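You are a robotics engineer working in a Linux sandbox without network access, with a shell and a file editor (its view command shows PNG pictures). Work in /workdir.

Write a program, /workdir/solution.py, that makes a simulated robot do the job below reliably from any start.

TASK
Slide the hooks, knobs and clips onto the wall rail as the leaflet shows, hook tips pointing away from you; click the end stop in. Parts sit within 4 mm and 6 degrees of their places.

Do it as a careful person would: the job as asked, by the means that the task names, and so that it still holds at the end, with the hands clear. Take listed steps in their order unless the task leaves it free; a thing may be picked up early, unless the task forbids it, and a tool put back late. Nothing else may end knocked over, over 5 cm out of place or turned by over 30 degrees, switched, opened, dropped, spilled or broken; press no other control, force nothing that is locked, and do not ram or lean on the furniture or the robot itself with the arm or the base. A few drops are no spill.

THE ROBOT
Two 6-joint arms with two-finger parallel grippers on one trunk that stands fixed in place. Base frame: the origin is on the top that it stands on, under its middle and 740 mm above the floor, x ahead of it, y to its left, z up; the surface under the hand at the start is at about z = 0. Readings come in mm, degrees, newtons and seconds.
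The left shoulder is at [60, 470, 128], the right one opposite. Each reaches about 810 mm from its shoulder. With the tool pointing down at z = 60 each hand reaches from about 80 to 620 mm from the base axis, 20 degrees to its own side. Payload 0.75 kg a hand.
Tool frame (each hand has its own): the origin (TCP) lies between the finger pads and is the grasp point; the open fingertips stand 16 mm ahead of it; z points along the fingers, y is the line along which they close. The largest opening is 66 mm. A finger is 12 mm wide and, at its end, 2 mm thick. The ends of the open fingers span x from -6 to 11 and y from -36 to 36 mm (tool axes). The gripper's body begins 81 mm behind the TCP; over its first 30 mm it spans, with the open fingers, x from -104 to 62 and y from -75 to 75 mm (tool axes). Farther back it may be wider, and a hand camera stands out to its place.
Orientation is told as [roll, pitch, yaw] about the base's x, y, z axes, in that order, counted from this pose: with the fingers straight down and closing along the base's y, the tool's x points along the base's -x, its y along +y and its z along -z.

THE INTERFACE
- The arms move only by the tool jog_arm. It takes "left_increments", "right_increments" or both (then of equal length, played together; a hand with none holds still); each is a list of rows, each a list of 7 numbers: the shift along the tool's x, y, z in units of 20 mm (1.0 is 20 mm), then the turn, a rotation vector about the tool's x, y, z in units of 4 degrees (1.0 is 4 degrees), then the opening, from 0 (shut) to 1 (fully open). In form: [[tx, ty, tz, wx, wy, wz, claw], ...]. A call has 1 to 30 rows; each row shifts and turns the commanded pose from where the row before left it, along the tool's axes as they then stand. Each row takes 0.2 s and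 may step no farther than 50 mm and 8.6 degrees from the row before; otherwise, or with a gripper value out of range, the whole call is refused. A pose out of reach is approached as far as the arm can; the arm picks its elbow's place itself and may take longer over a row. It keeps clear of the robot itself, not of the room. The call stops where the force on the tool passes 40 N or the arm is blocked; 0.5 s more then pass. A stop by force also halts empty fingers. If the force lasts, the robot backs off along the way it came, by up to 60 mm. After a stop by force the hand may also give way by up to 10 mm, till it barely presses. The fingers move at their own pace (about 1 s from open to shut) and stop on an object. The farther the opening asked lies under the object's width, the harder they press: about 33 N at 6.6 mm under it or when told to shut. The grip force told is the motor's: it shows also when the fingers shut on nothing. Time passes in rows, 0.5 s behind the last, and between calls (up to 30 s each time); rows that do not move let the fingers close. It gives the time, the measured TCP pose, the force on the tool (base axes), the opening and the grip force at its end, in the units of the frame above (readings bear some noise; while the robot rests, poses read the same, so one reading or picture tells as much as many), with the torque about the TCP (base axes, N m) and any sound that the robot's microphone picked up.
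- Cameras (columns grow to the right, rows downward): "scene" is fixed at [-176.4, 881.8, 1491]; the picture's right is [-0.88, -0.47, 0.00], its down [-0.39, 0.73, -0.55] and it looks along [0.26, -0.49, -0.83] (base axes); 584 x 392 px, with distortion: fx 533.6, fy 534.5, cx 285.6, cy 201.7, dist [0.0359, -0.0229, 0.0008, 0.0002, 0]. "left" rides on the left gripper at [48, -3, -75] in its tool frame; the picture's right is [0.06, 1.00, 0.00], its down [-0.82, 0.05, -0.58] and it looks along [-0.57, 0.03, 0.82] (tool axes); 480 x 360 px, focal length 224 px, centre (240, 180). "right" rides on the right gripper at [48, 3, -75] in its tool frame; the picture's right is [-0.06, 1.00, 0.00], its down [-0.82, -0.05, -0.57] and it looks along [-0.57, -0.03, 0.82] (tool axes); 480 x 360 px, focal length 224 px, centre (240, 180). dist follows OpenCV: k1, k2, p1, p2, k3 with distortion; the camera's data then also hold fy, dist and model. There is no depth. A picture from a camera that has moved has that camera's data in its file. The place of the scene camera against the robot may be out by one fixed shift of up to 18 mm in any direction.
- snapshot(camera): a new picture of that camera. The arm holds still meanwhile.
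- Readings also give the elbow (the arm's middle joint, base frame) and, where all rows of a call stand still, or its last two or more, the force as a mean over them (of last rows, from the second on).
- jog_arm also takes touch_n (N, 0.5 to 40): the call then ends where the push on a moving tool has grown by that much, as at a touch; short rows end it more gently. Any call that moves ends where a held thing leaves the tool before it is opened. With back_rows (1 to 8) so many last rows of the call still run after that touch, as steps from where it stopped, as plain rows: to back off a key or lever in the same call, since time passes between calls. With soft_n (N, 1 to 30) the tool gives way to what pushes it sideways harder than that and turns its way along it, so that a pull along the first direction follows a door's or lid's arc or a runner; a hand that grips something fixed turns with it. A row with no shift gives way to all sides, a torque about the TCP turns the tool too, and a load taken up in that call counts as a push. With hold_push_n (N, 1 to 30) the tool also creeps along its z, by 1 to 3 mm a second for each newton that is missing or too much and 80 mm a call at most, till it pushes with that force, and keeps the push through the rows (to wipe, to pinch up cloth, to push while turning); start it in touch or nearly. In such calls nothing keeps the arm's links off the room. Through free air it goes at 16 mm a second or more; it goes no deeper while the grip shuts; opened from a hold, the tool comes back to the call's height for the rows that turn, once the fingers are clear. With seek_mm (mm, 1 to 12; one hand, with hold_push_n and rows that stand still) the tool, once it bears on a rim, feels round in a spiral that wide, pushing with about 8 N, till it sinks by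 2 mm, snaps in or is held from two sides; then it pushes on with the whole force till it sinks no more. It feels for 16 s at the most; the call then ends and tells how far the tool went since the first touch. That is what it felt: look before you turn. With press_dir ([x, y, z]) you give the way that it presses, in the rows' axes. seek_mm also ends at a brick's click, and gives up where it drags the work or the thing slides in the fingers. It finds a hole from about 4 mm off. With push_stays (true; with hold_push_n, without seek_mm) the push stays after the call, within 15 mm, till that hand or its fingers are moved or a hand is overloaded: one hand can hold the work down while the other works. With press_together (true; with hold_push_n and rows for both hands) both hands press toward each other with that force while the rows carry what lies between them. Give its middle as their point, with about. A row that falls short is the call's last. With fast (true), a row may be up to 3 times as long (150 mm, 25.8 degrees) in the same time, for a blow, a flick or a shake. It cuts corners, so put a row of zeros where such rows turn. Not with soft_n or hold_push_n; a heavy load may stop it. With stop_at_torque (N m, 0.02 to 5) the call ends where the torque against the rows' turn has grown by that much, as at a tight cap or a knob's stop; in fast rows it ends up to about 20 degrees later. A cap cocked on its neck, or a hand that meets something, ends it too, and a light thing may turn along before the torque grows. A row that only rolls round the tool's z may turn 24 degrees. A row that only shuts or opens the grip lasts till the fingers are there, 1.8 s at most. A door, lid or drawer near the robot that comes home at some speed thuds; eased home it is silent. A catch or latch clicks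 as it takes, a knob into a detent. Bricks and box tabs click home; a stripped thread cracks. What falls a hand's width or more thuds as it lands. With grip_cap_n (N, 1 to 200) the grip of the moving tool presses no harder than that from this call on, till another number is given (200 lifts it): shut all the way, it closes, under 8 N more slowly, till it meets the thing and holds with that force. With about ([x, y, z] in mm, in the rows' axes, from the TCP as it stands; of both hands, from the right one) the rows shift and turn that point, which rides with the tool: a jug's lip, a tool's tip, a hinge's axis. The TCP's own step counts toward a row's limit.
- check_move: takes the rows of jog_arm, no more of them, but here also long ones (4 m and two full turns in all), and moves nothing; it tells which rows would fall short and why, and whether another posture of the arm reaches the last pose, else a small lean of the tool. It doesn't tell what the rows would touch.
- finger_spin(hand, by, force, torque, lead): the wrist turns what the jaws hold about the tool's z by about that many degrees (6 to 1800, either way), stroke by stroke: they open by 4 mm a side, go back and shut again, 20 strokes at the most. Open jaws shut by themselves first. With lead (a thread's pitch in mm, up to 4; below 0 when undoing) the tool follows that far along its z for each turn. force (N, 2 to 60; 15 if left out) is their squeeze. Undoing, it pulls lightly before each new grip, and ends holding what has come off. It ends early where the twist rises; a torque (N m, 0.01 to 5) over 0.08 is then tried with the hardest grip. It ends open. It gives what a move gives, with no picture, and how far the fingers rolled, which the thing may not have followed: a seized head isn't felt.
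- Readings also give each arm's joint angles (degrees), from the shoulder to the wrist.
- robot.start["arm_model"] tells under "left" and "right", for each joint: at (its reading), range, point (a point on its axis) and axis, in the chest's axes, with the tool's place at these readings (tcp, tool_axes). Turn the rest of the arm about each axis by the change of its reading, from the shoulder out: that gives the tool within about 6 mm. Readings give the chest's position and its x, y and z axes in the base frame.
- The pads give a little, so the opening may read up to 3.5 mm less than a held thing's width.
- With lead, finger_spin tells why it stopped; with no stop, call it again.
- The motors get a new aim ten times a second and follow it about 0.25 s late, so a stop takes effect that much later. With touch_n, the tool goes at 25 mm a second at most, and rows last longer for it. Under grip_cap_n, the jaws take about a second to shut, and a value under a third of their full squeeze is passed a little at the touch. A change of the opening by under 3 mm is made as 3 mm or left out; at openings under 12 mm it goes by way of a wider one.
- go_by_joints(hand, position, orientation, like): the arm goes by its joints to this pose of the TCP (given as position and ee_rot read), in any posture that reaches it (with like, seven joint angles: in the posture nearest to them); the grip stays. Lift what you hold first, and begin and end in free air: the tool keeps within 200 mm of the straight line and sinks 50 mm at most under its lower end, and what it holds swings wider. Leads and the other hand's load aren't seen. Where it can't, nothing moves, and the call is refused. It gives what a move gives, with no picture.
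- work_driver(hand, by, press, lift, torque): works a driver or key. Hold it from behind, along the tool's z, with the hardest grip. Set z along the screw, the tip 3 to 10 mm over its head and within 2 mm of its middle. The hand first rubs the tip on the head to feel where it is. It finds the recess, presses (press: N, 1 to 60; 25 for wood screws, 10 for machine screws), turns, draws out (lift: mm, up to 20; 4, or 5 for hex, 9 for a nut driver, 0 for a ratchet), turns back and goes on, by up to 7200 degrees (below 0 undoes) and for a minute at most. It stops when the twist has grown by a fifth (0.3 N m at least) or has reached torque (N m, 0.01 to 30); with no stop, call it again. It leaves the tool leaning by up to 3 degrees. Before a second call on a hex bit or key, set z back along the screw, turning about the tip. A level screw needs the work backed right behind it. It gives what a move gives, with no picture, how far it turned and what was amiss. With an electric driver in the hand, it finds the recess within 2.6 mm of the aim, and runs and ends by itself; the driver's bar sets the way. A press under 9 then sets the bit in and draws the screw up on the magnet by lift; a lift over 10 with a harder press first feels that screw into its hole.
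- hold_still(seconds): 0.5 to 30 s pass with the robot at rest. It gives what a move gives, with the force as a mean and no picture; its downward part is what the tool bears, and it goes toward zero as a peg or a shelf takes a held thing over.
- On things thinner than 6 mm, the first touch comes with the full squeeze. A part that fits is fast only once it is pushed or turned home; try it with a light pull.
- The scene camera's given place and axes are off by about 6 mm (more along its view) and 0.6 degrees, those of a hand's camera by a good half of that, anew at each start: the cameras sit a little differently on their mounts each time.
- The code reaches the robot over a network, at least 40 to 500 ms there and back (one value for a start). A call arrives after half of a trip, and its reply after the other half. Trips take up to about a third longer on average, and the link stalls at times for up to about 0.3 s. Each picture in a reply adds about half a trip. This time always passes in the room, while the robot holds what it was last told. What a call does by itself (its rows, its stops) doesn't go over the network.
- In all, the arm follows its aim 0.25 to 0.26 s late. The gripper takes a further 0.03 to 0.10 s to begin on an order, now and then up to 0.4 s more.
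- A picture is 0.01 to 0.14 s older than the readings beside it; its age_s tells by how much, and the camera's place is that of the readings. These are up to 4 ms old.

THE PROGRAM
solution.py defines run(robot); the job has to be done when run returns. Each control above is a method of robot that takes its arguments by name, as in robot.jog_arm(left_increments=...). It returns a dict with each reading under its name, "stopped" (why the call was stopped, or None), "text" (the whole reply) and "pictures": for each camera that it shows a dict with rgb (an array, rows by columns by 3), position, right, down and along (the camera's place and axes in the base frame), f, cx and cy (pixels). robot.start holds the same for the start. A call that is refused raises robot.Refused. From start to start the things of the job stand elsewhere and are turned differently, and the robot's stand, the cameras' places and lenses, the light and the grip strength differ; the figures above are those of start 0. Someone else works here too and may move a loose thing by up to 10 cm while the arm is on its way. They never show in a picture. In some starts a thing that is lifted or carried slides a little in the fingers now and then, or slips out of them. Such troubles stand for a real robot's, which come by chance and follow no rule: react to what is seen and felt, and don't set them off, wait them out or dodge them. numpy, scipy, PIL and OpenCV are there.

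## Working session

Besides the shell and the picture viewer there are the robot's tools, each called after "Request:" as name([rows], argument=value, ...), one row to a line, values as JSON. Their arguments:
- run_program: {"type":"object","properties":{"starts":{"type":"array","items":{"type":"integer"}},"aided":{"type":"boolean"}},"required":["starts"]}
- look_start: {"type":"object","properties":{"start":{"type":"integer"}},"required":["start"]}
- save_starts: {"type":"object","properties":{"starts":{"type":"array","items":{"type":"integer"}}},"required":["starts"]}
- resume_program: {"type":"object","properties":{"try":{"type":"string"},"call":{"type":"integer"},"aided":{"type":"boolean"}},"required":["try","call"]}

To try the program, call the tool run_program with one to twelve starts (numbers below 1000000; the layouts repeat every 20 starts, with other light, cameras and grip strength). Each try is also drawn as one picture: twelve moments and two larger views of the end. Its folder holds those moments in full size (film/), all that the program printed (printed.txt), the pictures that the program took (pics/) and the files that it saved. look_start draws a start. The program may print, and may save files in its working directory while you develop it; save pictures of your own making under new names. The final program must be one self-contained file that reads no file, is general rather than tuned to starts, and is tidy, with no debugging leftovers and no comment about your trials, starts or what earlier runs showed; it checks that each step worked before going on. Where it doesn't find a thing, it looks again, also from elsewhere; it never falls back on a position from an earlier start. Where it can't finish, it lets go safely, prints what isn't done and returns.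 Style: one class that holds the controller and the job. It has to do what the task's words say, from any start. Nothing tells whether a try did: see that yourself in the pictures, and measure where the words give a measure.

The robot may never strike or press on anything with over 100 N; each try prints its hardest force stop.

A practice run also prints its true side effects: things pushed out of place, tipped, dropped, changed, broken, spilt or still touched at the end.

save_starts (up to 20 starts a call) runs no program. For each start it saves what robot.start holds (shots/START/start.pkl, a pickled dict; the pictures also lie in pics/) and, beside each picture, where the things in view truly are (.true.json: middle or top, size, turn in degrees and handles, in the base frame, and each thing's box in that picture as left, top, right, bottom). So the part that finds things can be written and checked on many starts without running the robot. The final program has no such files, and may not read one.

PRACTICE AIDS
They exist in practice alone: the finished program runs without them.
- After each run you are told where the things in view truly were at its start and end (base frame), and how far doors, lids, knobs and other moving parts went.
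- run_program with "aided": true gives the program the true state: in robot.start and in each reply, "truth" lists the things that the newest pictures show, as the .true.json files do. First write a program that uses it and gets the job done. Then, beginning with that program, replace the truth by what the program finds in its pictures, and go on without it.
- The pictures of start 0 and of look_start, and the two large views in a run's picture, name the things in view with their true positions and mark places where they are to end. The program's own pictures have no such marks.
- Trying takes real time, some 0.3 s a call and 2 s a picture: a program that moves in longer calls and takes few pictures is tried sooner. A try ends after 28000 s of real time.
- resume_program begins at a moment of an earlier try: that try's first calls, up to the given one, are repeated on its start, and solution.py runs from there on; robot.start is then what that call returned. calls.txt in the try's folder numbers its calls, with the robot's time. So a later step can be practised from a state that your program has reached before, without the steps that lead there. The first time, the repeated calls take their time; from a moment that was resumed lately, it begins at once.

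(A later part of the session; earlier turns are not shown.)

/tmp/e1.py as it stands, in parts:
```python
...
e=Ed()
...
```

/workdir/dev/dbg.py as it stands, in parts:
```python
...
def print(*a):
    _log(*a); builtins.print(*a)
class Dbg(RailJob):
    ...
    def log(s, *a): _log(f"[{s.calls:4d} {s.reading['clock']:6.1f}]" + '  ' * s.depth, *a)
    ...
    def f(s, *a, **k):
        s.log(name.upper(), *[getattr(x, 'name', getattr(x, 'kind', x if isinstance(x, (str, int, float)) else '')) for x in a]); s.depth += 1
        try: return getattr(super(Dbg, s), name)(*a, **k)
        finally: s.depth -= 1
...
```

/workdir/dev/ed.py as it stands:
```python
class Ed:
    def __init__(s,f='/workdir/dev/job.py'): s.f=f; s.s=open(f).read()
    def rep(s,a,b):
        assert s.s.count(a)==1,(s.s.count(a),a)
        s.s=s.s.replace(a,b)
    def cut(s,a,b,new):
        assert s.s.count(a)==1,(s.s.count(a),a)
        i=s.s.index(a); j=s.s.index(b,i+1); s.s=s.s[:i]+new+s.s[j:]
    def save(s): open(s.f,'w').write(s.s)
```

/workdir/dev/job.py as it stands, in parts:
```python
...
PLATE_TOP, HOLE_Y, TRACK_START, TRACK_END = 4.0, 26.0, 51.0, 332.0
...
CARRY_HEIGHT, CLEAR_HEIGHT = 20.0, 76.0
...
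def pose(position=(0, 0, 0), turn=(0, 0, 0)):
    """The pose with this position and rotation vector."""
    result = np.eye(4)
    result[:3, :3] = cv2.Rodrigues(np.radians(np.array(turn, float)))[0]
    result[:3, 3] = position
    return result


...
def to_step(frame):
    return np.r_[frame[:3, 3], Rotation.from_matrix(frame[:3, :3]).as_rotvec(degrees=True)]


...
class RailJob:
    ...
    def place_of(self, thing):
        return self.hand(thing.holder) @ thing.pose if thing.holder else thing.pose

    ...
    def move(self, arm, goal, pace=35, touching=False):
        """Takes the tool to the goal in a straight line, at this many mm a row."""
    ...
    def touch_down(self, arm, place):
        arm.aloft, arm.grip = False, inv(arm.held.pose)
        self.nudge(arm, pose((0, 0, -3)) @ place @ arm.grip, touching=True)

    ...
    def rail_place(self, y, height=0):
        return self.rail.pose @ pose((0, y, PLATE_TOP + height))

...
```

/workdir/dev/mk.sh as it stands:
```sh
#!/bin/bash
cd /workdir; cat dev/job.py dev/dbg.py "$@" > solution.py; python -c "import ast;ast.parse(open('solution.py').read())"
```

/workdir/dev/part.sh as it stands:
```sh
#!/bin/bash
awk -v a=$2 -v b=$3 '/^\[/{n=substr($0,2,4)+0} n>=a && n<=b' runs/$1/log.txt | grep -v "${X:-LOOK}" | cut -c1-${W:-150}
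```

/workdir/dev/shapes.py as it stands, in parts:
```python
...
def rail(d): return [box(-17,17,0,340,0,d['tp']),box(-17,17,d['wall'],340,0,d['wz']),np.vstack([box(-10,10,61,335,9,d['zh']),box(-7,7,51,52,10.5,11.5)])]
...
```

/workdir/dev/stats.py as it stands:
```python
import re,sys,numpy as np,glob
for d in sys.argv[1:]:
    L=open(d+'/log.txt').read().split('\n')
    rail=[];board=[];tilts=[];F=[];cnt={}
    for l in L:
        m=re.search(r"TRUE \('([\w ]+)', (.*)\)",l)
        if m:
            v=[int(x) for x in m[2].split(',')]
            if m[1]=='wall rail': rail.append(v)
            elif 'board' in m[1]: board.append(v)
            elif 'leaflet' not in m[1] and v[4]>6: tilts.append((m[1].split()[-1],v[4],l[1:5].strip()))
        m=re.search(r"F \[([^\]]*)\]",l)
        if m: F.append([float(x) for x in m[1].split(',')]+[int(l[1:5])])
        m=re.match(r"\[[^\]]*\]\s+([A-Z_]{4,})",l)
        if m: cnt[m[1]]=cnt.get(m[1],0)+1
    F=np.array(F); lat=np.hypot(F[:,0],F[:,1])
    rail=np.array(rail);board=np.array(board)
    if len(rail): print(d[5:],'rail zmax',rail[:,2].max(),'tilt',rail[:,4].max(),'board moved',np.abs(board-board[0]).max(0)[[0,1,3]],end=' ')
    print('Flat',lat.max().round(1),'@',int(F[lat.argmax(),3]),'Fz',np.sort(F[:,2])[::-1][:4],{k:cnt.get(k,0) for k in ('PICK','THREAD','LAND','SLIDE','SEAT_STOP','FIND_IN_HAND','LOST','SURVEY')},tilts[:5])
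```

```bash
cd /workdir; for d in runs/020_*; do echo $d; grep SEATED $d/log.txt | sed 's/.*SEATED//' | cut -c1-90; done; python dev/stats.py runs/020_* | cut -c1-260
```

```text
runs/020_start10
 True 8 [ 0.  25.4  1.2 -0.  -0.   0.4] [-1.4, -2.3, 0.3]
 True 11 [-0.6 25.7  0.5  1.2 -0.2 -0.1] [-1.0, -1.4, 5.6]
 True 7 [-0.1 25.8  1.4  0.5  0.   0.3] [-2.7, -4.3, -0.9]
 True 7 [ 0.2 25.6  1.4  0.1  0.   0.1] [-3.0, -4.0, -0.6]
 True 7 [ 0.1 26.2  0.6  0.3  0.3 -0.1] [-3.3, -3.8, 0.4]
 True 11 [-0.4 25.7  0.6  0.2 -0.2 -0.1] [1.9, 0.4, 6.5]
 True 9 [-0.2 26.1  0.7  0.6 -0.1 -0.3] [3.8, 3.7, 0.5]
 True 9 [-0.5 25.8  2.2 -0.4  0.3  0.2] [-2.2, -3.7, -1.0]
runs/020_start13
 True 16 [-0.1 25.8  0.9 -0.1  0.2  0. ] [-4.0, -4.9, -0.2]
 True 9 [-0.3 25.6  1.4 -0.1  0.1 -0.2] [-2.8, -4.6, 0.6]
 True 10 [-0.3 26.4  0.   0.7 -0.1  0.4] [2.0, 1.5, 7.9]
 True 8 [-0.  25.8  1.4  0.2  0.3  0.4] [-3.2, -3.5, -2.0]
 True 11 [ 0.1 25.7  0.9  0.2  0.3 -0.2] [0.6, 0.5, 1.1]
 True 11 [-0.3 26.1  0.6  1.1 -0.1 -0.1] [3.6, 4.4, 0.6]
 True 15 [ 0.1 26.6  0.3  0.2 -0.1 -0.1] [-4.0, -6.1, 3.5]
 True 8 [-0.3 25.5  1.6  0.3 -0.2 -0. ] [-2.5, -3.4, 0.1]
runs/020_start15
 True 7 [ 0.4 25.2  1.9  0.   0.   0.2] [-2.8, -3.6, -0.3]
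 True 12 [-0.4 25.5  1.9 -0.2  0.1 -0. ] [0.9, 1.1, 0.5]
 True 13 [ 0.2 25.9  1.2 -0.1  0.1 -0.2] [-2.0, -4.2, -0.9]
 True 13 [-0.3 25.7  0.9  1.2 -0.3 -0.2] [3.3, 2.8, 9.4]
 True 9 [-0.1 25.2  1.7 -0.1  0.2  0.1] [-3.6, -4.0, 0.0]
 True 8 [ 0.1 26.2  1.1 -0.2  0.   0.2] [-2.5, -6.7, 0.6]
 True 8 [-0.  25.7  1.6 -1.   0.4  0.1] [-2.1, -3.7, -0.7]
 True 11 [ 0.  26.5  0.8 -0.2  0.2  0.2] [-3.3, -5.7, 1.7]
runs/020_start22
 True 10 [-0.1 26.3  0.5  0.6  0.   0.4] [0.6, 0.7, 5.9]
 True 13 [-0.1 26.5  0.1  1.3 -0.8  0.3] [3.3, 2.7, 11.6]
 True 13 [ 0.2 26.3  0.9  0.1 -0.3  0.1] [-2.8, -3.9, -0.2]
 True 11 [-0.3 25.8  1.  -0.4  0.   0.3] [-3.7, -6.0, 0.6]
 True 18 [-0.  25.5  1.   0.  -0.5  0.6] [-4.1, -6.2, -0.5]
 True 7 [-0.3 25.6  1.6 -0.3  0.2  0.4] [-3.7, -5.2, -0.5]
 True 8 [ 0.  25.8  1.5 -0.   0.2  0.1] [-4.0, -7.1, 0.1]
 True 13 [-0.1 25.9  0.7  0.3  0.1  0.4] [-2.7, -6.0, 1.3]
runs/020_start23
 True 7 [ 0.1 24.4  1.2  0.5  0.1  0.6] [-2.7, -2.5, 1.2]
 True 9 [ 0.3 25.1  0.8  0.3 -0.1  0.3] [-4.5, -5.9, 1.2]
 True 8 [ 0.  25.3  0.8  0.2 -0.1  0.1] [-5.0, -7.6, 1.3]
 True 10 [ 0.1 24.5  1.5  0.5  0.2  0.3] [-2.1, -2.5, -0.4]
 True 8 [-0.1 25.2  1.  -0.1  0.2  0.1] [-1.6, -2.9, 1.8]
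 True 9 [-0.2 25.8  1.  -0.  -0.1  0. ] [-3.0, -5.2, 0.9]
 True 10 [-0.3 25.6  1.6 -0.1 -0.1  0. ] [2.2, 0.7, -1.1]
 True 7 [ 0.1 25.3  1.   0.3  0.3  0.6] [-3.5, -3.7, 0.8]
runs/020_start24
 True 7 [ 0.3 25.6  0.9  0.2 -0.3  0.3] [-3.1, -4.7, 0.4]
 True 12 [-0.3 25.8  0.1 -0.1  0.   0.3] [2.0, 2.6, 8.6]
 True 13 [-0.4 25.4  0.3  1.9 -0.5  0.2] [3.3, 0.8, 4.4]
 True 13 [-0.1 26.1  0.7  0.3 -0.2  0.4] [3.5, 3.8, -0.6]
 True 10 [-0.2 26.3  0.6  0.2 -0.  -0.1] [-1.0, -2.9, 2.0]
 True 7 [-0.2 26.3  0.7 -0.1  0.3  0.3] [-2.6, -3.8, -0.5]
 True 9 [-0.5 26.   0.8 -0.  -0.1  0.6] [3.7, 4.3, -0.6]
 True 13 [ 0.1 26.1  0.5  0.4  0.  -0.4] [-3.7, -4.2, 1.4]
runs/020_start26
 True 7 [ 0.  25.4  1.6  0.2  0.   0.3] [-2.0, -2.0, 0.1]
 True 8 [-0.  26.1  0.7  0.4 -0.2  0.3] [-2.8, -4.1, 0.6]
 True 16 [-0.7 25.6  0.1  2.6 -0.6 -0.3] [6.0, 3.1, 12.5]
 True 9 [ 0.  26.2  1.9  0.2  0.2  0.3] [-2.1, -3.1, 0.3]
 True 11 [-0.1 25.9  0.7  0.2  0.4  0.4] [-1.8, -4.6, 0.4]
 True 8 [-0.  26.   1.   0.  -0.   0.1] [-1.8, -3.3, -1.0]
 True 9 [-0.1 26.5  0.1  0.7 -0.   0.1] [0.7, -0.5, 6.3]
 True 8 [-0.2 26.   0.5  0.5  0.2 -0. ] [-2.3, -3.7, 0.2]
runs/020_start27
 True 12 [-0.1 26.3  0.3  0.3 -0.3 -0.2] [1.1, -0.4, 6.5]
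 True 11 [-0.  26.2  0.5  0.3 -0.1 -0.3] [-2.6, -5.7, 1.3]
 True 9 [-0.3 25.1  2.2 -0.3  0.2 -0.4] [-2.9, -2.6, 0.0]
 True 12 [-0.4 26.1  0.8 -0.2 -0.3 -0. ] [3.9, 1.9, 0.4]
 True 8 [-0.1 26.1  0.7 -0.1  0.3 -0. ] [-1.9, -4.8, 0.9]
 True 9 [-0.  26.   1.  -0.2  0.1 -0.2] [-3.5, -4.5, 0.1]
 True 18 [-0.4 25.7  0.7  2.  -0.6 -0. ] [2.4, -0.1, 2.2]
 True 9 [-0.3 26.1  1.2  0.3 -0.1 -0.4] [2.0, 1.8, 0.8]
020_start10 rail zmax 31 tilt 0 board moved [1 2 0] Flat 16.3 @ 494 Fz [20.1 17.7 14.8 14. ] {'PICK': 19, 'THREAD': 8, 'LAND': 18, 'SLIDE': 13, 'SEAT_STOP': 9, 'FIND_IN_HAND': 0, 'LOST': 1, 'SURVEY': 4} []
020_start13 rail zmax 31 tilt 0 board moved [0 0 0] Flat 13.4 @ 477 Fz [18.1 16.4 13.5 13.4] {'PICK': 20, 'THREAD': 8, 'LAND': 17, 'SLIDE': 14, 'SEAT_STOP': 9, 'FIND_IN_HAND': 0, 'LOST': 1, 'SURVEY': 3} []
020_start15 rail zmax 31 tilt 0 board moved [0 0 0] Flat 11.4 @ 530 Fz [19.6 16.8 15.  14.7] {'PICK': 21, 'THREAD': 8, 'LAND': 17, 'SLIDE': 15, 'SEAT_STOP': 9, 'FIND_IN_HAND': 1, 'LOST': 0, 'SURVEY': 2} []
020_start22 rail zmax 31 tilt 0 board moved [0 0 0] Flat 17.2 @ 78 Fz [20.1 17.6 17.1 14.5] {'PICK': 21, 'THREAD': 8, 'LAND': 18, 'SLIDE': 16, 'SEAT_STOP': 9, 'FIND_IN_HAND': 0, 'LOST': 0, 'SURVEY': 2} []
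020_start23 rail zmax 31 tilt 0 board moved [1 2 0] Flat 17.2 @ 156 Fz [18.1 15.4 15.1 14.5] {'PICK': 17, 'THREAD': 8, 'LAND': 21, 'SLIDE': 12, 'SEAT_STOP': 9, 'FIND_IN_HAND': 0, 'LOST': 0, 'SURVEY': 2} []
020_start24 rail zmax 31 tilt 0 board moved [1 4 0] Flat 16.2 @ 140 Fz [18.3 13.  12.5 12.3] {'PICK': 19, 'THREAD': 8, 'LAND': 19, 'SLIDE': 14, 'SEAT_STOP': 9, 'FIND_IN_HAND': 0, 'LOST': 1, 'SURVEY': 2} []
020_start26 rail zmax 31 tilt 0 board moved [0 0 0] Flat 10.4 @ 403 Fz [19.7 17.2 15.8 14.3] {'PICK': 18, 'THREAD': 8, 'LAND': 17, 'SLIDE': 13, 'SEAT_STOP': 9, 'FIND_IN_HAND': 0, 'LOST': 0, 'SURVEY': 2} []
020_start27 rail zmax 31 tilt 0 board moved [0 0 0] Flat 10.2 @ 501 Fz [18.8 14.3 13.7 13.4] {'PICK': 20, 'THREAD': 8, 'LAND': 17, 'SLIDE': 14, 'SEAT_STOP': 9, 'FIND_IN_HAND': 0, 'LOST': 1, 'SURVEY': 3} []
```

```bash
cd /workdir; cp dev/job.py dev/job_v4.py; W=150 dev/part.sh 020_start23 140 185 | grep -v TRUE; echo; W=150 dev/part.sh 020_start24 126 150 | grep -v "TRUE ('sl"
```

```text
[ 141  251.5]     move right [ 10. -73.  10.] err [ 0.   0.3 -1.3] [ 0.  0. -0.] F [0.3, -0.1, 0.9] lag [ 0.1 -0.1 -0.3 -0.6 -0.1  0.5]
[ 143  254.1]      nudge [ 10.  -73.1   5. ] err [0.3 0.7 0.3] [-0.2  0.   0. ] F [-1.6, -0.6, 0.0]
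[ 145  255.6]          held hook 0.84 rail-rel [ 10.5 -75.9  -0.    0.3  -0.   -0.1] tips in part [0.1 3.6 5. ] op 29.1
[ 145  255.6]   THREAD right
[ 145  255.6]     CARRY right 
[ 145  255.6]       PARK left
[ 146  259.6]         move left [-43.3 518.3 198.6] err [-2.3  1.   5.3] [0.5 0.6 0.1] F [0.3, 0.1, -1.7] lag [ 0.3  0.3 -0.  -0.2 -0.3  0.4]
[ 147  261.6]       move right [ 10.7 -72.1  25. ] err [ 0.7 -0.1  1.3] [-0.1  0.2  0.5] F [0.8, -0.1, -1.1] lag [ 0.1 -0.1 -0.  -0.6 -0.2  0. ]
[ 148  261.6]            held hook 0.85 rail-rel [ 11.2 -75.7  21.8  -0.1   0.1  -0.7] tips in part [0.  3.5 5. ] op 29.1
[ 149  265.3]       move right [ 0.2 30.7 25. ] err [ 0.  -0.4 -0.6] [ 0.1 -0.1 -0.2] F [-2.6, -2.8, -0.5] lag [ 0.1  0.  -0.4 -0.5  0.2  0.4]
[ 150  265.3]            held hook 0.89 rail-rel [-0.  25.7 18.9  0.1 -0.1  0.3] tips in part [0.  3.6 5. ] op 29.1
[ 150  265.3]     LAND right 27.0 
[ 151  267.9]       move right [ 0.2 31.  21. ] err [ 0.2 -0.4 -0.6] [-0.1  0.1 -0.2] F [-2.7, -2.0, 0.4] lag [ 0.2 -0.1 -0.4 -0.6  0.1  0.7]
[ 152  267.9]            held hook 0.89 rail-rel [ 0.3 26.4 15.5  0.   0.1  0.3] tips in part [0.  3.6 5. ] op 29.1
[ 153  270.5]        nudge [ 0.2 31.1 12. ] err [-0.8 -1.7  0.8] [0.1 0.1 0.1] F [0.2, -0.3, 0.8]
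[ 154  270.5]            held hook 0.86 rail-rel [-0.9 24.9  7.8  0.  -0.1 -0.2] tips in part [-0.   3.7  4.9] op 29.1
[ 155  273.1]        nudge [ 0.2 31.2  5.9] err [2.5 1.9 3.6] [0.1 0.  0.4] F [-2.6, -2.4, 3.4]
[ 156  275.7]     move right [ 0.2 47.2  5.9] err [ 6.3 -7.1  3.5] [ 0.5  0.7 -0.1] F [-6.0, -16.1, 9.3] lag [ 0.2  0.3 -0.7 -0.4  0.1  0.3]
[ 157  275.7]          held hook 0.90 rail-rel [ 5.4 33.9  4.6 -0.7 -0.6  0.1] tips in part [0.  3.7 5. ] op 29.1
[ 158  278.7]     move right [ 0.4 29.4  5.9] err [0.6 2.9 3.5] [ 0.3  0.  -0.2] F [2.8, 3.4, 1.7] lag [ 0.2  0.3 -0.7 -0.4  0.1  0.3]
[ 159  278.7]          held hook 0.89 rail-rel [ 0.4 28.7  4.7  0.5 -0.2  0.2] tips in part [-0.   3.7  4.6] op 29.1
[ 159  278.7]     LAND right 27.0 
[ 160  281.4]       move right [ 0.3 31.4 20.6] err [ 1.   1.  -1.1] [-0.2  0.1 -0.2] F [-0.4, -0.4, -1.8] lag [ 0.2 -0.2 -0.2 -0.4 -0.1  0.5]
[ 161  281.4]            held hook 0.88 rail-rel [ 1.  28.1 14.5 -0.5  0.1  0.2] tips in part [-0.   3.6  5. ] op 29.1
[ 162  284.1]        nudge [ 0.4 31.5 11.9] err [ 0.3 -0.9 -0.4] [0.4 0.4 0.2] F [3.1, 2.7, -1.2]
[ 163  284.1]            held hook 0.89 rail-rel [ 0.5 25.9  7.   0.2 -0.5 -0.2] tips in part [-0.1  3.7  4.7] op 29.1
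[ 164  286.7]        nudge [ 0.3 31.5  5.7] err [0.9 1.3 3.3] [ 0.6 -0.3 -0.2] F [-2.8, -4.1, 4.5]
[ 165  289.4]     move right [ 0.3 47.5  5.7] err [0.4 2.5 3.1] [ 0.3 -0.3 -0.1] F [-3.2, -4.3, 2.2] lag [ 0.1 -0.1 -0.4 -0.1  0.1  0.1]
[ 166  289.4]          held hook 0.90 rail-rel [ 0.5 45.   4.6 -0.2 -0.3  0. ] tips in part [-0.   3.7  5. ] op 29.1
[ 167  292.7]     move right [ 0.3 63.5  5.7] err [0.3 1.2 3.9] [ 0.2 -0.4 -0.4] F [-2.5, -3.9, 2.3] lag [ 0.1 -0.1 -0.4 -0.1  0.1  0.1]
[ 168  292.7]          held hook 0.88 rail-rel [ 0.6 61.2  4.5 -0.1 -0.3  0.4] tips in part [-0.   3.7  5. ] op 29.1
[ 168  292.7]   SLIDE right 272.0
[ 169  296.5]     move right [  0.3 100.8   5.7] err [0.6 0.7 3.8] [ 0.5 -0.4 -0.1] F [-3.0, -3.5, 1.5] lag [ 0.1 -0.1 -0.4 -0.2  0.   0.1]
[ 170  296.5]          held hook 0.80 rail-rel [ 0. 96.  4. -0. -0.  0.] tips in part [0.5 4.1 5.4] op 29.1
[ 171  299.9]     move right [  0.3 135.5   5.7] err [0.3 1.1 3.5] [ 0.5 -0.3 -0.2] F [-4.3, -6.3, 3.6] lag [ 0.1 -0.1 -0.4 -0.2  0.   0.2]
[ 172  299.9]          held hook 0.81 rail-rel [  0.  132.4   4.    0.    0.   -0. ] tips in part [0.5 3.7 5.4] op 29.1
[ 173  303.2]     move right [  0.2 168.5   5.7] err [0.3 0.3 3.9] [ 0.5 -0.1 -0. ] F [-3.5, -5.7, 2.0] lag [ 0.1 -0.1 -0.3 -0.3  0.   0.2]
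[ 174  303.2]          held hook 0.82 rail-rel [ -0.  164.3   4.    0.   -0.   -0. ] tips in part [0.5 3.7 5.5] op 29.1
[ 174  303.2]     RELEASE right
[ 177  309.9]     move right [  1.3 168.8  76. ] err [ 1.8 -0.8 -0. ] [ 0.3  0.4 -0. ] F [-4.2, -4.5, -1.8] lag [ 0.1 -0.5  0.5  0.2 -0.6  0.2]
[ 178  309.9] ADVANCE hook
[ 178  309.9]   PICK left hook [  0.3 165.2   0.2] tips [0. 0. 7.] z axis [  -0.   -0. -100.] y axis [-1.  0.  0.] clearance 107.3
[ 178  309.9]     PARK right
[ 179  314.7]       move right [ -37.7 -223.3  199.3] err [ 0.5 -1.8  2.8] [ 0.8 -0.7  0. ] F [3.4, 1.3, 0.9] lag [ 0.8  0.6 -0.4 -0.7  0.4  0.9]
[ 180  318.6]     move left [  0.3 165.2  87. ] err [-2.1  0.8 -1.4] [-0.  -0.5 -0.1] F [-3.2, 4.5, -1.4] lag [-0.2 -0.3 -0.7  0.5  0.  -0.3]
[ 182  321.4]     move left [  0.3 164.5  66. ] err [ 0.4  0.5 -1.2] [-0.1  0.1 -0.2] F [0.9, -1.5, 0.5] lag [-0.1 -0.2 -1.2  0.3  0.5 -0.4]
[ 184  324.4]     move left [  0.2 164.6  31. ] err [ 0.7 -1.7  1.8] [0.1 0.  0.3] F [0.3, -0.8, 0.9] lag [-0.2 -0.6 -0.1  0.4 -0.2 -0.1]

[ 126  206.3]      nudge [  9.9 -73.    4.9] err [0.7 0.1 0.4] [ 0.1  0.2 -0.5] F [-0.1, 0.3, 0.8]
[ 128  207.8]          held hook 0.82 rail-rel [ 10.7 -75.5  -0.5   0.1   0.1   0.1] tips in part [0.1 2.3 4.3] op 29.2
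[ 128  207.8]   THREAD right
[ 128  207.8]     CARRY right 
[ 128  207.8]       PARK left
[ 129  211.0]         move left [-35.8 462.1 199.9] err [-0.8  0.1  1.1] [0.5 0.7 0. ] F [-0.4, 0.6, -1.1] lag [ 0.3  0.  -0.3 -0.3  0.4  0.4]
[ 130  212.9]       move right [ 10.2 -73.2  24.3] err [-0.  -0.1 -1.1] [ 0.2 -0.1 -0.1] F [-0.3, 0.5, -2.6] lag [ 0.1 -0.  -0.5 -0.3  0.3  0.4]
[ 131  212.9]            held hook 0.85 rail-rel [ 11.3 -75.5  18.9   0.2  -0.3   0.1] tips in part [-0.   2.2  4.3] op 29.2
[ 132  216.1]       move right [-0.5 29.2 24.3] err [-0.2  0.7 -1. ] [0.1 0.2 0.1] F [-3.4, -3.6, -0.3] lag [-0.1 -0.2 -0.2  0.   0.1 -0.1]
[ 133  216.1]            held hook 0.87 rail-rel [ 0.2 27.  18.8 -0.2 -0.1 -0.1] tips in part [-0.   2.2  4.3] op 29.2
[ 133  216.1]     LAND right 27.0 
[ 134  218.4]       move right [-0.4 29.5 20.3] err [-0.8 -0.1 -0.9] [-0.2 -0.1  0.1] F [0.4, 0.7, 1.4] lag [-0.  -0.2 -0.4 -0.2  0.1  0. ]
[ 135  218.4]            held hook 0.86 rail-rel [-0.6 26.5 15.   0.   0.2 -0.1] tips in part [-0.   2.3  4.3] op 29.2
[ 136  220.7]        nudge [-0.4 29.6 11.3] err [0.  0.3 1.8] [-0.1 -0.1  0.1] F [0.1, 0.4, 1.7]
[ 137  222.4]        nudge [-0.4 29.6 11.3] err [ 0.2  0.1 -0.3] [-0.1 -0.1  0. ] F [0.9, -0.3, 0.8]
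[ 138  222.4]            held hook 0.90 rail-rel [ 0.6 26.5  6.4  0.1 -0.1 -0. ] tips in part [-0.1  2.3  4.3] op 29.2
[ 139  224.7]        nudge [-0.5 29.7  5.3] err [1.7 1.1 3.3] [ 0.1 -0.2  0.1] F [-2.1, -3.1, 2.0]
[ 140  227.3]        TRUE ('broom clip', 455, 322, 48, -90, 0)
[ 140  227.3]        TRUE ('end stop', 476, -205, 30, -90, 0)
[ 140  227.3]        TRUE ('hook rail jig board', 376, 77, 17, -90, 0)
[ 140  227.3]        TRUE ('wall rail', 376, 77, 31, -90, 0)
[ 140  227.3]     move right [-0.5 45.7  5.3] err [ 5.3 -7.8  3.2] [ 0.2  1.  -0. ] F [-6.6, -14.8, 7.0] lag [ 0.  -0.1 -0.4 -0.3  0.2  0.3]
[ 141  227.3]          held hook 0.87 rail-rel [ 3.7 34.1  4.3 -0.9 -0.2 -0.3] tips in part [-0.1  2.3  4.3] op 29.2
[ 142  230.0]     move right [ 0.1 27.8  5.3] err [-0.  2.  3.] [ 0.3 -0.4  0.3] F [3.3, 4.5, 2.9] lag [ 0.  -0.1 -0.4 -0.3  0.2  0.3]
[ 143  230.0]          held hook 0.81 rail-rel [-0.1 28.   4.1  0.8 -0.2 -0.2] tips in part [-0.   2.3  4.1] op 29.2
[ 143  230.0]     LAND right 27.0 
[ 144  232.5]       move right [ 0.9 29.8 20.1] err [ 0.8  0.3 -1.5] [0.2 0.4 0.2] F [0.4, -0.1, -2.2] lag [-0.1 -0.4 -0.   0.1  0.1 -0.1]
[ 145  232.5]            held hook 0.90 rail-rel [ 1.  26.9 13.9 -0.6 -0.1 -0.2] tips in part [-0.   2.3  4.3] op 29.2
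[ 146  234.8]        nudge [ 0.8 29.9 11.3] err [ 0.  -0.1  2.7] [ 0.2  0.3 -0.6] F [3.5, 3.9, -0.9]
[ 147  236.5]        nudge [ 0.8 29.9 11.3] err [0.7 1.1 2.3] [ 0.5 -0.1 -0.7] F [-1.7, -2.4, 0.2]
[ 148  238.1]        nudge [ 0.8 29.9 11.3] err [-0.9 -1.1 -2.1] [ 0.1  0.5 -0.6] F [-0.2, 0.8, 1.1]
[ 149  239.8]        nudge [ 0.8 29.9 11.3] err [ 0.2  0.2 -1.1] [ 0.2  0.4 -0.6] F [-1.2, -2.6, 0.1]
[ 150  239.8]            held hook 0.87 rail-rel [ 0.3 27.   5.8 -0.3 -0.4  0.7] tips in part [-0.1  2.3  4.3] op 29.2
```

```bash
cd /workdir; cat > dev/thr.py <<'EOF'
import re,sys,numpy as np
R=[]
def vec(s): return np.array([float(x) for x in s.replace(',',' ').split()])
for d in sys.argv[1:]:
    L=[l for l in open(d+'/log.txt') if 'TRUE' not in l and 'LOOK' not in l]
    for i,l in enumerate(L):
        if 'LAND right' in l and '21.5' not in l:
            j=i+1
            while j<len(L) and not (' nudge' in L[j] and 'move right' in L[j+1] and 'held' in L[j-1]) : j+=1
            if j>=len(L): continue
            try:
                pre=vec(re.search(r'rail-rel \[([^\]]*)',L[j-1])[1]); e=vec(re.search(r'err \[([^\]]*)',L[j])[1]); f0=vec(re.search(r'F \[([^\]]*)',L[j])[1])
                k=j+1
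                while 'held' not in L[k]: k+=1
                e2=vec(re.search(r'err \[([^\]]*)',L[j+1])[1]); f=vec(re.search(r'F \[([^\]]*)',L[j+1])[1]); post=vec(re.search(r'rail-rel \[([^\]]*)',L[k])[1])
            except Exception as x: continue
            R.append([pre[0],e[0],e[1],e[2],f0[2],e2[0],e2[1],f[1],post[0],post[2]])
R=np.array(R); miss=R[:,6]<-3.5
np.set_printoptions(precision=1,suppress=True,linewidth=200)
print(len(R),miss.sum()); print('cols pre_x td_x td_y td_z td_Fz push_x push_y Fy post_x post_z'); print('ok mean',R[~miss].mean(0),'sd',R[~miss].std(0)); print(R[miss])
for a in np.arange(-2,3.5,.5):
    m=(R[:,1]>=a)&(R[:,1]<a+.5); print(a,m.sum(),miss[m].sum())
EOF
python dev/thr.py runs/018_* runs/019_* runs/020_*
```

```text
220 12
cols pre_x td_x td_y td_z td_Fz push_x push_y Fy post_x post_z
ok mean [-0.   0.7  1.   3.   6.7  0.6 -0.1 -4.2  0.5  4.1] sd [0.4 0.6 0.7 0.4 4.2 0.5 0.9 0.9 0.3 0.3]
[[  0.1   2.4   2.7   3.3   1.3   4.6  -7.1 -14.5   3.2   4. ]
 [  0.    0.5   0.8   3.9  12.7   5.9  -8.7 -16.3   4.7   4.4]
 [ -0.    0.9   0.6   3.3   2.5   4.7  -9.  -15.4   3.3   4.2]
 [  0.1   1.9   1.8   5.5  -0.5   8.3  -8.8 -14.4   7.2   5.4]
 [ -0.3   1.3   1.9   2.8   8.3   4.3  -6.8 -14.7   3.5   4. ]
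 [  0.8   1.8   0.2   3.3  12.1   4.   -7.1 -15.7   3.3   4.3]
 [  0.1   2.3   2.3   3.8   3.2   4.4  -7.1 -12.6   3.9   4.6]
 [ -0.9   2.5   1.9   3.6   3.4   6.3  -7.1 -16.1   5.4   4.6]
 [ -0.    1.3   1.4   3.1  10.3   3.   -7.9 -14.    3.1   4.7]
 [ -0.3   1.    1.    3.   11.    4.1  -8.8 -14.5   3.8   4.6]
 [  0.6   1.7   1.1   3.3   2.    5.3  -7.8 -14.8   3.7   4.3]
 [ -0.1   1.4   1.6   3.    1.6   5.4  -6.  -14.5   4.5   4. ]]
-2.0 0 0
-1.5 2 0
-1.0 4 0
-0.5 13 0
0.0 56 0
0.5 58 2
1.0 64 4
1.5 18 3
2.0 4 2
2.5 1 1
3.0 0 0
```

```bash
cd /workdir; cat > /tmp/e2.py <<'EOF'
import sys; sys.path.insert(0,'dev')
from ed import Ed
e=Ed()
e.rep('''CARRY_HEIGHT, CLEAR_HEIGHT = 20.0, 76.0
''','''CARRY_HEIGHT, CLEAR_HEIGHT = 20.0, 76.0
GIVE = .8                                               # how far the soft arm yields along x as it bears down
''')
e.rep('''    def rail_place(self, y, height=0):
        return self.rail.pose @ pose((0, y, PLATE_TOP + height))
''','''    def rail_place(self, y, height=0, across=0):
        return self.rail.pose @ pose((across, y, PLATE_TOP + height))
''')
e.rep("self.touch_down(arm, self.rail_place(y))","self.touch_down(arm, self.rail_place(y, across=-GIVE))")
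e.rep("self.move(arm, self.rail_place(y, -3) @ arm.grip, pace, touching=True)","self.move(arm, self.rail_place(y, -3, -GIVE) @ arm.grip, pace, touching=True)")
e.rep("across, along = 0, HOLE_Y","across, along = -GIVE, HOLE_Y")
e.rep("self.move(arm, pose((across, 0, 0)) @ self.rail_place(along, -depth) @ arm.grip, pace=1.5, touching=True)","self.move(arm, self.rail_place(along, -depth, across) @ arm.grip, pace=1.5, touching=True)")
e.save()
EOF
python /tmp/e2.py; grep -n "gripped across" -B22 -A30 runs/020_start15/log.txt | grep -v "LOOK" | cut -c1-170
```

```text
289-[ 173  235.3]          held hook 0.60 rail-rel [  0.  272.4   4.    0.   -0.   -0. ] tips in part [-0.3 -2.9  9. ] op 29.1
290-[ 173  235.3]     RELEASE left
291-[ 176  240.6]     move left [ -1.  269.7  76. ] err [-0.7  0.2  1.1] [-0.1 -0.   0.1] F [-0.3, -0.2, -2.9] lag [ 0.  -0.5  0.2  0.  -0.3  0.1]
293-[ 177  240.6] ADVANCE hook
294-[ 177  240.6] ADVANCE knob
295-[ 177  240.6]   PICK left knob [-65.7 490.8   0.9] tips [0. 0. 5.] z axis [  -0.   -0. -100.] y axis [-1.  0.  0.] clearance 81.9
296-[ 178  244.2]     move left [-65.7 490.8  81.1] err [-2.5 -0.5  2.6] [ 0.2  0.6 -0.1] F [2.3, -1.0, -0.6] lag [ 0.2  0.4 -0.2 -0.5 -0.3  0.3]
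298-[ 180  246.4]     move left [-65.3 490.9  60.1] err [ 1.  -0.6 -2.6] [-0.1  0.2  0. ] F [0.4, -0.1, 1.4] lag [ 0.3 -0.2 -0.2 -0.7  0.2  0.5]
300-[ 182  248.6]     move left [-65.2 490.9  25.1] err [-0.7 -0.4  0.5] [-0.1 -0.   0.3] F [-0.1, 0.6, 2.2] lag [ 0.2 -0.1 -0.2 -0.7 -0.1  0.7]
302-[ 184  250.5]     move left [-65.2 490.9  10.1] err [ 0.1 -0.6 -0.3] [-0.2 -0.1 -0.1] F [0.2, 0.2, 2.0] lag [ 0.1 -0.3 -0.  -0.7 -0.2  0.4]
304-[ 186  252.2]      nudge [-65.2 490.9   5.2] err [0.5 0.3 0.3] [ 0.1  0.1 -0.5] F [0.3, -0.2, 2.2]
306-[ 188  253.5]          held knob 0.77 rail-rel [-63.4 491.2   0.1   0.9   0.   -0.2] tips in part [0.  0.8 5.3] op 29.1
307-[ 188  253.5]   CARRY left 
308-[ 189  255.4]        TRUE ('sliding knob', 311, 396, 44, -90, 2)
309-[ 189  255.4]     move left [-64.8 491.8  25.3] err [ 1.4 -0.3  2.5] [ 0.7  0.1 -0.1] F [-0.5, 0.3, 1.2] lag [ 0.2  0.2 -0.  -0.7  0.   0.3]
310:Trying again: the knob isn't gripped across its base
311-[ 189  255.4] LET_GO left
312-[ 190  255.4]      FIND_IN_HAND True 0.94 [-63.5 491.    1.4   0.4   1.8  -0.7] [ 0.6  0.6 26.3]
313-[ 190  255.4]   RELEASE left
314-[ 193  260.4]   move left [-63.1 491.7  76. ] err [-0.7  1.3  0.4] [-0.1 -0.2  0. ] F [0.7, -0.8, -1.8] lag [ 0.3  0.3 -0.  -0.4 -0.3  0.3]
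316-[ 194  260.4] LET_GO right
317-[ 194  260.4] ADVANCE knob
318-[ 194  260.4]   PICK left knob [-64.4 491.4  -1.1] tips [0. 0. 5.] z axis [  -0.   -0. -100.] y axis [-1.  0.  0.] clearance 81.3
319-[ 195  262.8]     move left [-64.4 491.4  81. ] err [ 0.3 -0.1 -2. ] [-0.1 -0.  -0.1] F [-3.6, -0.4, -1.6] lag [ 0.2 -0.  -0.2 -0.4  0.1  0.2]
321-[ 197  264.8]     move left [-64.3 491.4  60. ] err [-0.8 -0.5 -0.8] [-0.2  0.   0.3] F [0.2, -0.5, 1.5] lag [ 0.1 -0.1 -0.2 -0.5  0.1  0.4]
323-[ 199  267.0]     move left [-64.3 491.5  25. ] err [-0.6 -0.6 -0.2] [0.1 0.1 0.1] F [-0.5, 0.0, 0.6] lag [ 0.  -0.  -0.4 -0.5  0.2  0.4]
325-[ 201  268.9]     move left [-64.5 491.5  10.1] err [ 0.4 -0.   0.2] [-0.2  0.1  0.2] F [0.2, 0.0, 1.2] lag [ 0.2 -0.2 -0.1 -0.8 -0.1  0.9]
327-[ 203  270.7]      nudge [-64.4 491.6   5.2] err [ 0.1 -0.4 -0.2] [ 0.1  0.1 -0.7] F [-0.6, 0.0, 1.4]
329-[ 205  271.9]          held knob 0.81 rail-rel [-63.  491.8  -0.3   0.4  -0.1  -0.6] tips in part [-0.  -0.4  5.2] op 29.1
330-[ 205  271.9]   CARRY left 
331-[ 206  273.9]        TRUE ('sliding knob', 311, 396, 66, -90, 1)
332-[ 206  273.9]     move left [-64.4 491.3  25.2] err [ 0.4 -0.1  2.1] [ 0.2  0.3 -0.1] F [0.4, 0.2, -2.0] lag [ 0.2  0.2 -0.1 -0.8 -0.   0.5]
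334-[ 207  273.9]          held knob 0.79 rail-rel [-62.2 491.6  22.8   0.8   0.1  -0.3] tips in part [-0.  -0.4  4.8] op 29.1
335-[ 208  279.9]        TRUE ('sliding knob', 277, 10, 62, -89, 1)
336-[ 208  279.9]     move left [-100.   104.6   24.8] err [ 1.3  0.8 -2.5] [ 0.6 -0.5 -0. ] F [-2.2, 4.8, -0.7] lag [-0.  -0.4 -0.2  0.4  0.1 -0.1]
338-[ 209  279.9]          held knob 0.87 rail-rel [-97.6 105.8  18.6   0.4  -0.4   0.1] tips in part [ 0.1 -0.4  4.7] op 29.1
339-[ 209  279.9]   SET_DOWN left 
340-[ 210  281.6]        TRUE ('sliding knob', 277, 9, 53, -90, 2)
```

```bash
cd /workdir; for d in runs/01[5-9]_* runs/020_*; do f=$d/log.txt; [ -f $f ] || f=$d/printed.txt; grep -q LOST $f && { echo "== $d"; grep -n "LOST\|NEW" $f | awk -F: '{print}' | grep -A2 LOST | cut -c1-120 | head -4; }; done 2>/dev/null | head -120
```

```text
== runs/016_start2
737:[ 464  586.1]          LOST knob [ -86.1 -149.7   -0.2    0.1    0.     0.1] 0.00/1.00
738:[ 464  586.1]          NEW knob [ -19.4 -141.1   -0.1    0.    -0.1   -9.7] 0.93/1.00
747:[ 466  588.1]          LOST knob [ -20.1 -141.5   -0.1    0.    -0.1   -9.7] 0.01/1.00
748:[ 466  588.1]          NEW knob [   4.7 -137.8   -0.     0.    -0.   -10.6] 0.90/1.00
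== runs/016_start4
549:[ 323  431.4]        LOST clip [ 80.1 416.1  -0.1  -0.   -0.   -0.4] 0.00/1.00
550:[ 323  431.4]        LOST hook [ 80.  491.2   0.   -0.   -0.   -0.1] 0.00/0.69
== runs/016_start5
59:[  29   37.8]          LOST clip [-65.3 415.6   0.   -0.   -0.    0. ] 0.00/1.00
60:[  29   37.8]          NEW clip [-78.4 381.3   0.1   0.   -0.1  -2.8] 0.98/0.82
69:[  31   39.7]          LOST clip [-78.4 381.3   0.1   0.   -0.1  -2.8] 0.00/1.00
90:[  44   54.4]          NEW clip [-96.6 336.6  -0.    0.    0.   -2.8] 0.97/1.00
== runs/016_start7
96:[  53   62.9]          LOST clip [-100.4  104.4    0.     0.1    0.     0.2] 0.00/1.00
97:[  53   62.9]          NEW clip [-68.1 152.5  -0.1   0.   -0.    0.8] 0.98/0.82
108:[  56   65.9]          LOST clip [-68.1 151.4  -0.1   0.   -0.    0.9] 0.00/1.00
109:[  56   65.9]          NEW clip [-58.2 168.    0.    0.    0.1   0.7] 0.95/1.00
== runs/017_start0
992:[ 626  834.1]          LOST stop [ 100.1 -113.1   -0.    -0.1    0.1    0.1] 0.00/1.00
993:[ 626  834.1]          NEW stop [ 67.1 -54.9  -0.1  -0.1  -0.    1.4] 0.97/0.82
== runs/017_start3
209:[ 119  156.0]          LOST hook [ 10.1 -75.6  -0.1   0.    0.1  -0.1] 0.00/1.00
210:[ 119  156.0]          NEW hook [-41.  -94.6  -0.   -0.   -0.1 -30.7] 0.85/0.71
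785:[ 471  579.1]          LOST hook [-84.4 -74.6  -0.1   0.   -0.   -0.5] 0.25/0.88
840:[ 501  620.2]          LOST hook [-40.3 -94.4   0.    0.   -0.1 -31. ] 0.43/1.00
== runs/017_start6
633:[ 407  655.2]          LOST clip [ 80.7 415.7  -0.4  -0.    0.1  -0.2] 0.00/1.00
654:[ 420  677.8]          NEW clip [ 24.8 445.2  -0.    0.   -0.   -2.7] 0.96/1.00
1009:[ 671 1064.4]          LOST stop [ 100.4 -112.4   -0.1   -0.2    0.1    0.3] 0.48/0.47
1119:[ 753 1195.6]          NEW stop [ 100.7 -112.4   -0.    -0.     0.     0.3] 0.94/1.00
== runs/017_start7
217:[ 128  171.8]          LOST hook [ 10.5 -75.4  -0.1   0.    0.1  -0.1] 0.00/1.00
218:[ 128  171.8]          NEW hook [ 57.3 -39.9  -0.   -0.   -0.   -0.1] 1.00/0.62
== runs/018_start7
848:[ 533  697.4]          LOST hook [-100.2  106.    -0.1    0.1   -0.    -0.1] 0.00/1.00
849:[ 533  697.4]          NEW hook [-100.9  202.2   -0.1    0.     0.    -1.2] 0.92/1.00
== runs/018_start8
58:[  29   48.9]          LOST clip [-65.4 415.8   0.   -0.   -0.    0. ] 0.00/1.00
79:[  42   67.3]          NEW clip [-130.2  457.5   -0.     0.     0.     7.1] 0.98/1.00
== runs/019_start10
579:[ 367  476.8]          LOST clip [-99.9 163.8   0.    0.1   0.    1. ] 0.00/1.00
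587:[ 369  479.5]          NEW clip [-71.8 104.5  -0.   -0.    0.    6.4] 0.91/0.65
== runs/019_start11
810:[ 517  651.7]          LOST hook [  10.4 -150.2   -0.     0.1    0.     0.1] 0.00/1.00
== runs/019_start12
440:[ 269  360.9]          LOST hook [-85.7 -75.5  -0.2   0.    0.1   0. ] 0.00/1.00
441:[ 269  360.9]          NEW hook [ -3.4 -85.2  -0.1   0.1  -0.   20.2] 0.93/1.00
== runs/019_start15
345:[ 209  285.0]          LOST knob [-101.   102.9    0.     0.1   -0.    -0.1] 0.00/1.00
353:[ 211  287.4]          NEW knob [-87.2  22.8  -0.   -0.    0.    0.5] 0.92/0.72
== runs/020_start10
58:[  29   47.9]          LOST clip [-65.5 415.7  -0.   -0.    0.   -0.1] 0.00/1.00
79:[  42   66.1]          NEW clip [-105.3  325.4   -0.     0.     0.    -2.2] 0.93/1.00
== runs/020_start13
339:[ 209  284.3]          LOST knob [-100.4  104.2    0.     0.1   -0.     0.3] 0.00/1.00
347:[ 211  286.7]          NEW knob [-95.4  42.8  -0.    0.    0.    1.8] 0.85/1.00
== runs/020_start24
1171:[ 706 1102.9]        LOST stop [-2.6 26.8  0.   0.  -0.   1.4] 0.48/0.48
== runs/020_start27
341:[ 205  306.0]          LOST knob [-100.2  103.3    0.     0.1    0.    -1.2] 0.00/1.00
349:[ 207  308.7]          NEW knob [-89.5  28.2  -0.   -0.    0.   -0.7] 0.89/0.75
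```

```bash
cd /workdir; cat > dev/x_drop.py <<'EOF'

class DropTest(Dbg):
    rng = np.random.default_rng(); drops = 0
    def send(s, arm, rows, **k):
        if arm.held and arm.aloft and s.drops < 4 and len(rows) > 3 and s.reading[arm.name + '_opening'] > 25 and s.rng.random() < (.25 if len(rows) > 8 else .02):
            s.drops += 1
            i = s.rng.integers(0, max(1, len(rows) - 5)); w = s.reading[arm.name + '_opening'] + 5
            for r in rows[i:i + 3]: r[6] = w / 66
            s.log('DROP', arm.name, arm.held.kind, to_step(s.place_of(arm.held)), i, len(rows))
        super().send(arm, rows, **k)
def run(robot):
    DropTest(robot).run()
EOF
dev/mk.sh dev/x_drop.py
```

```text
(no output)
```

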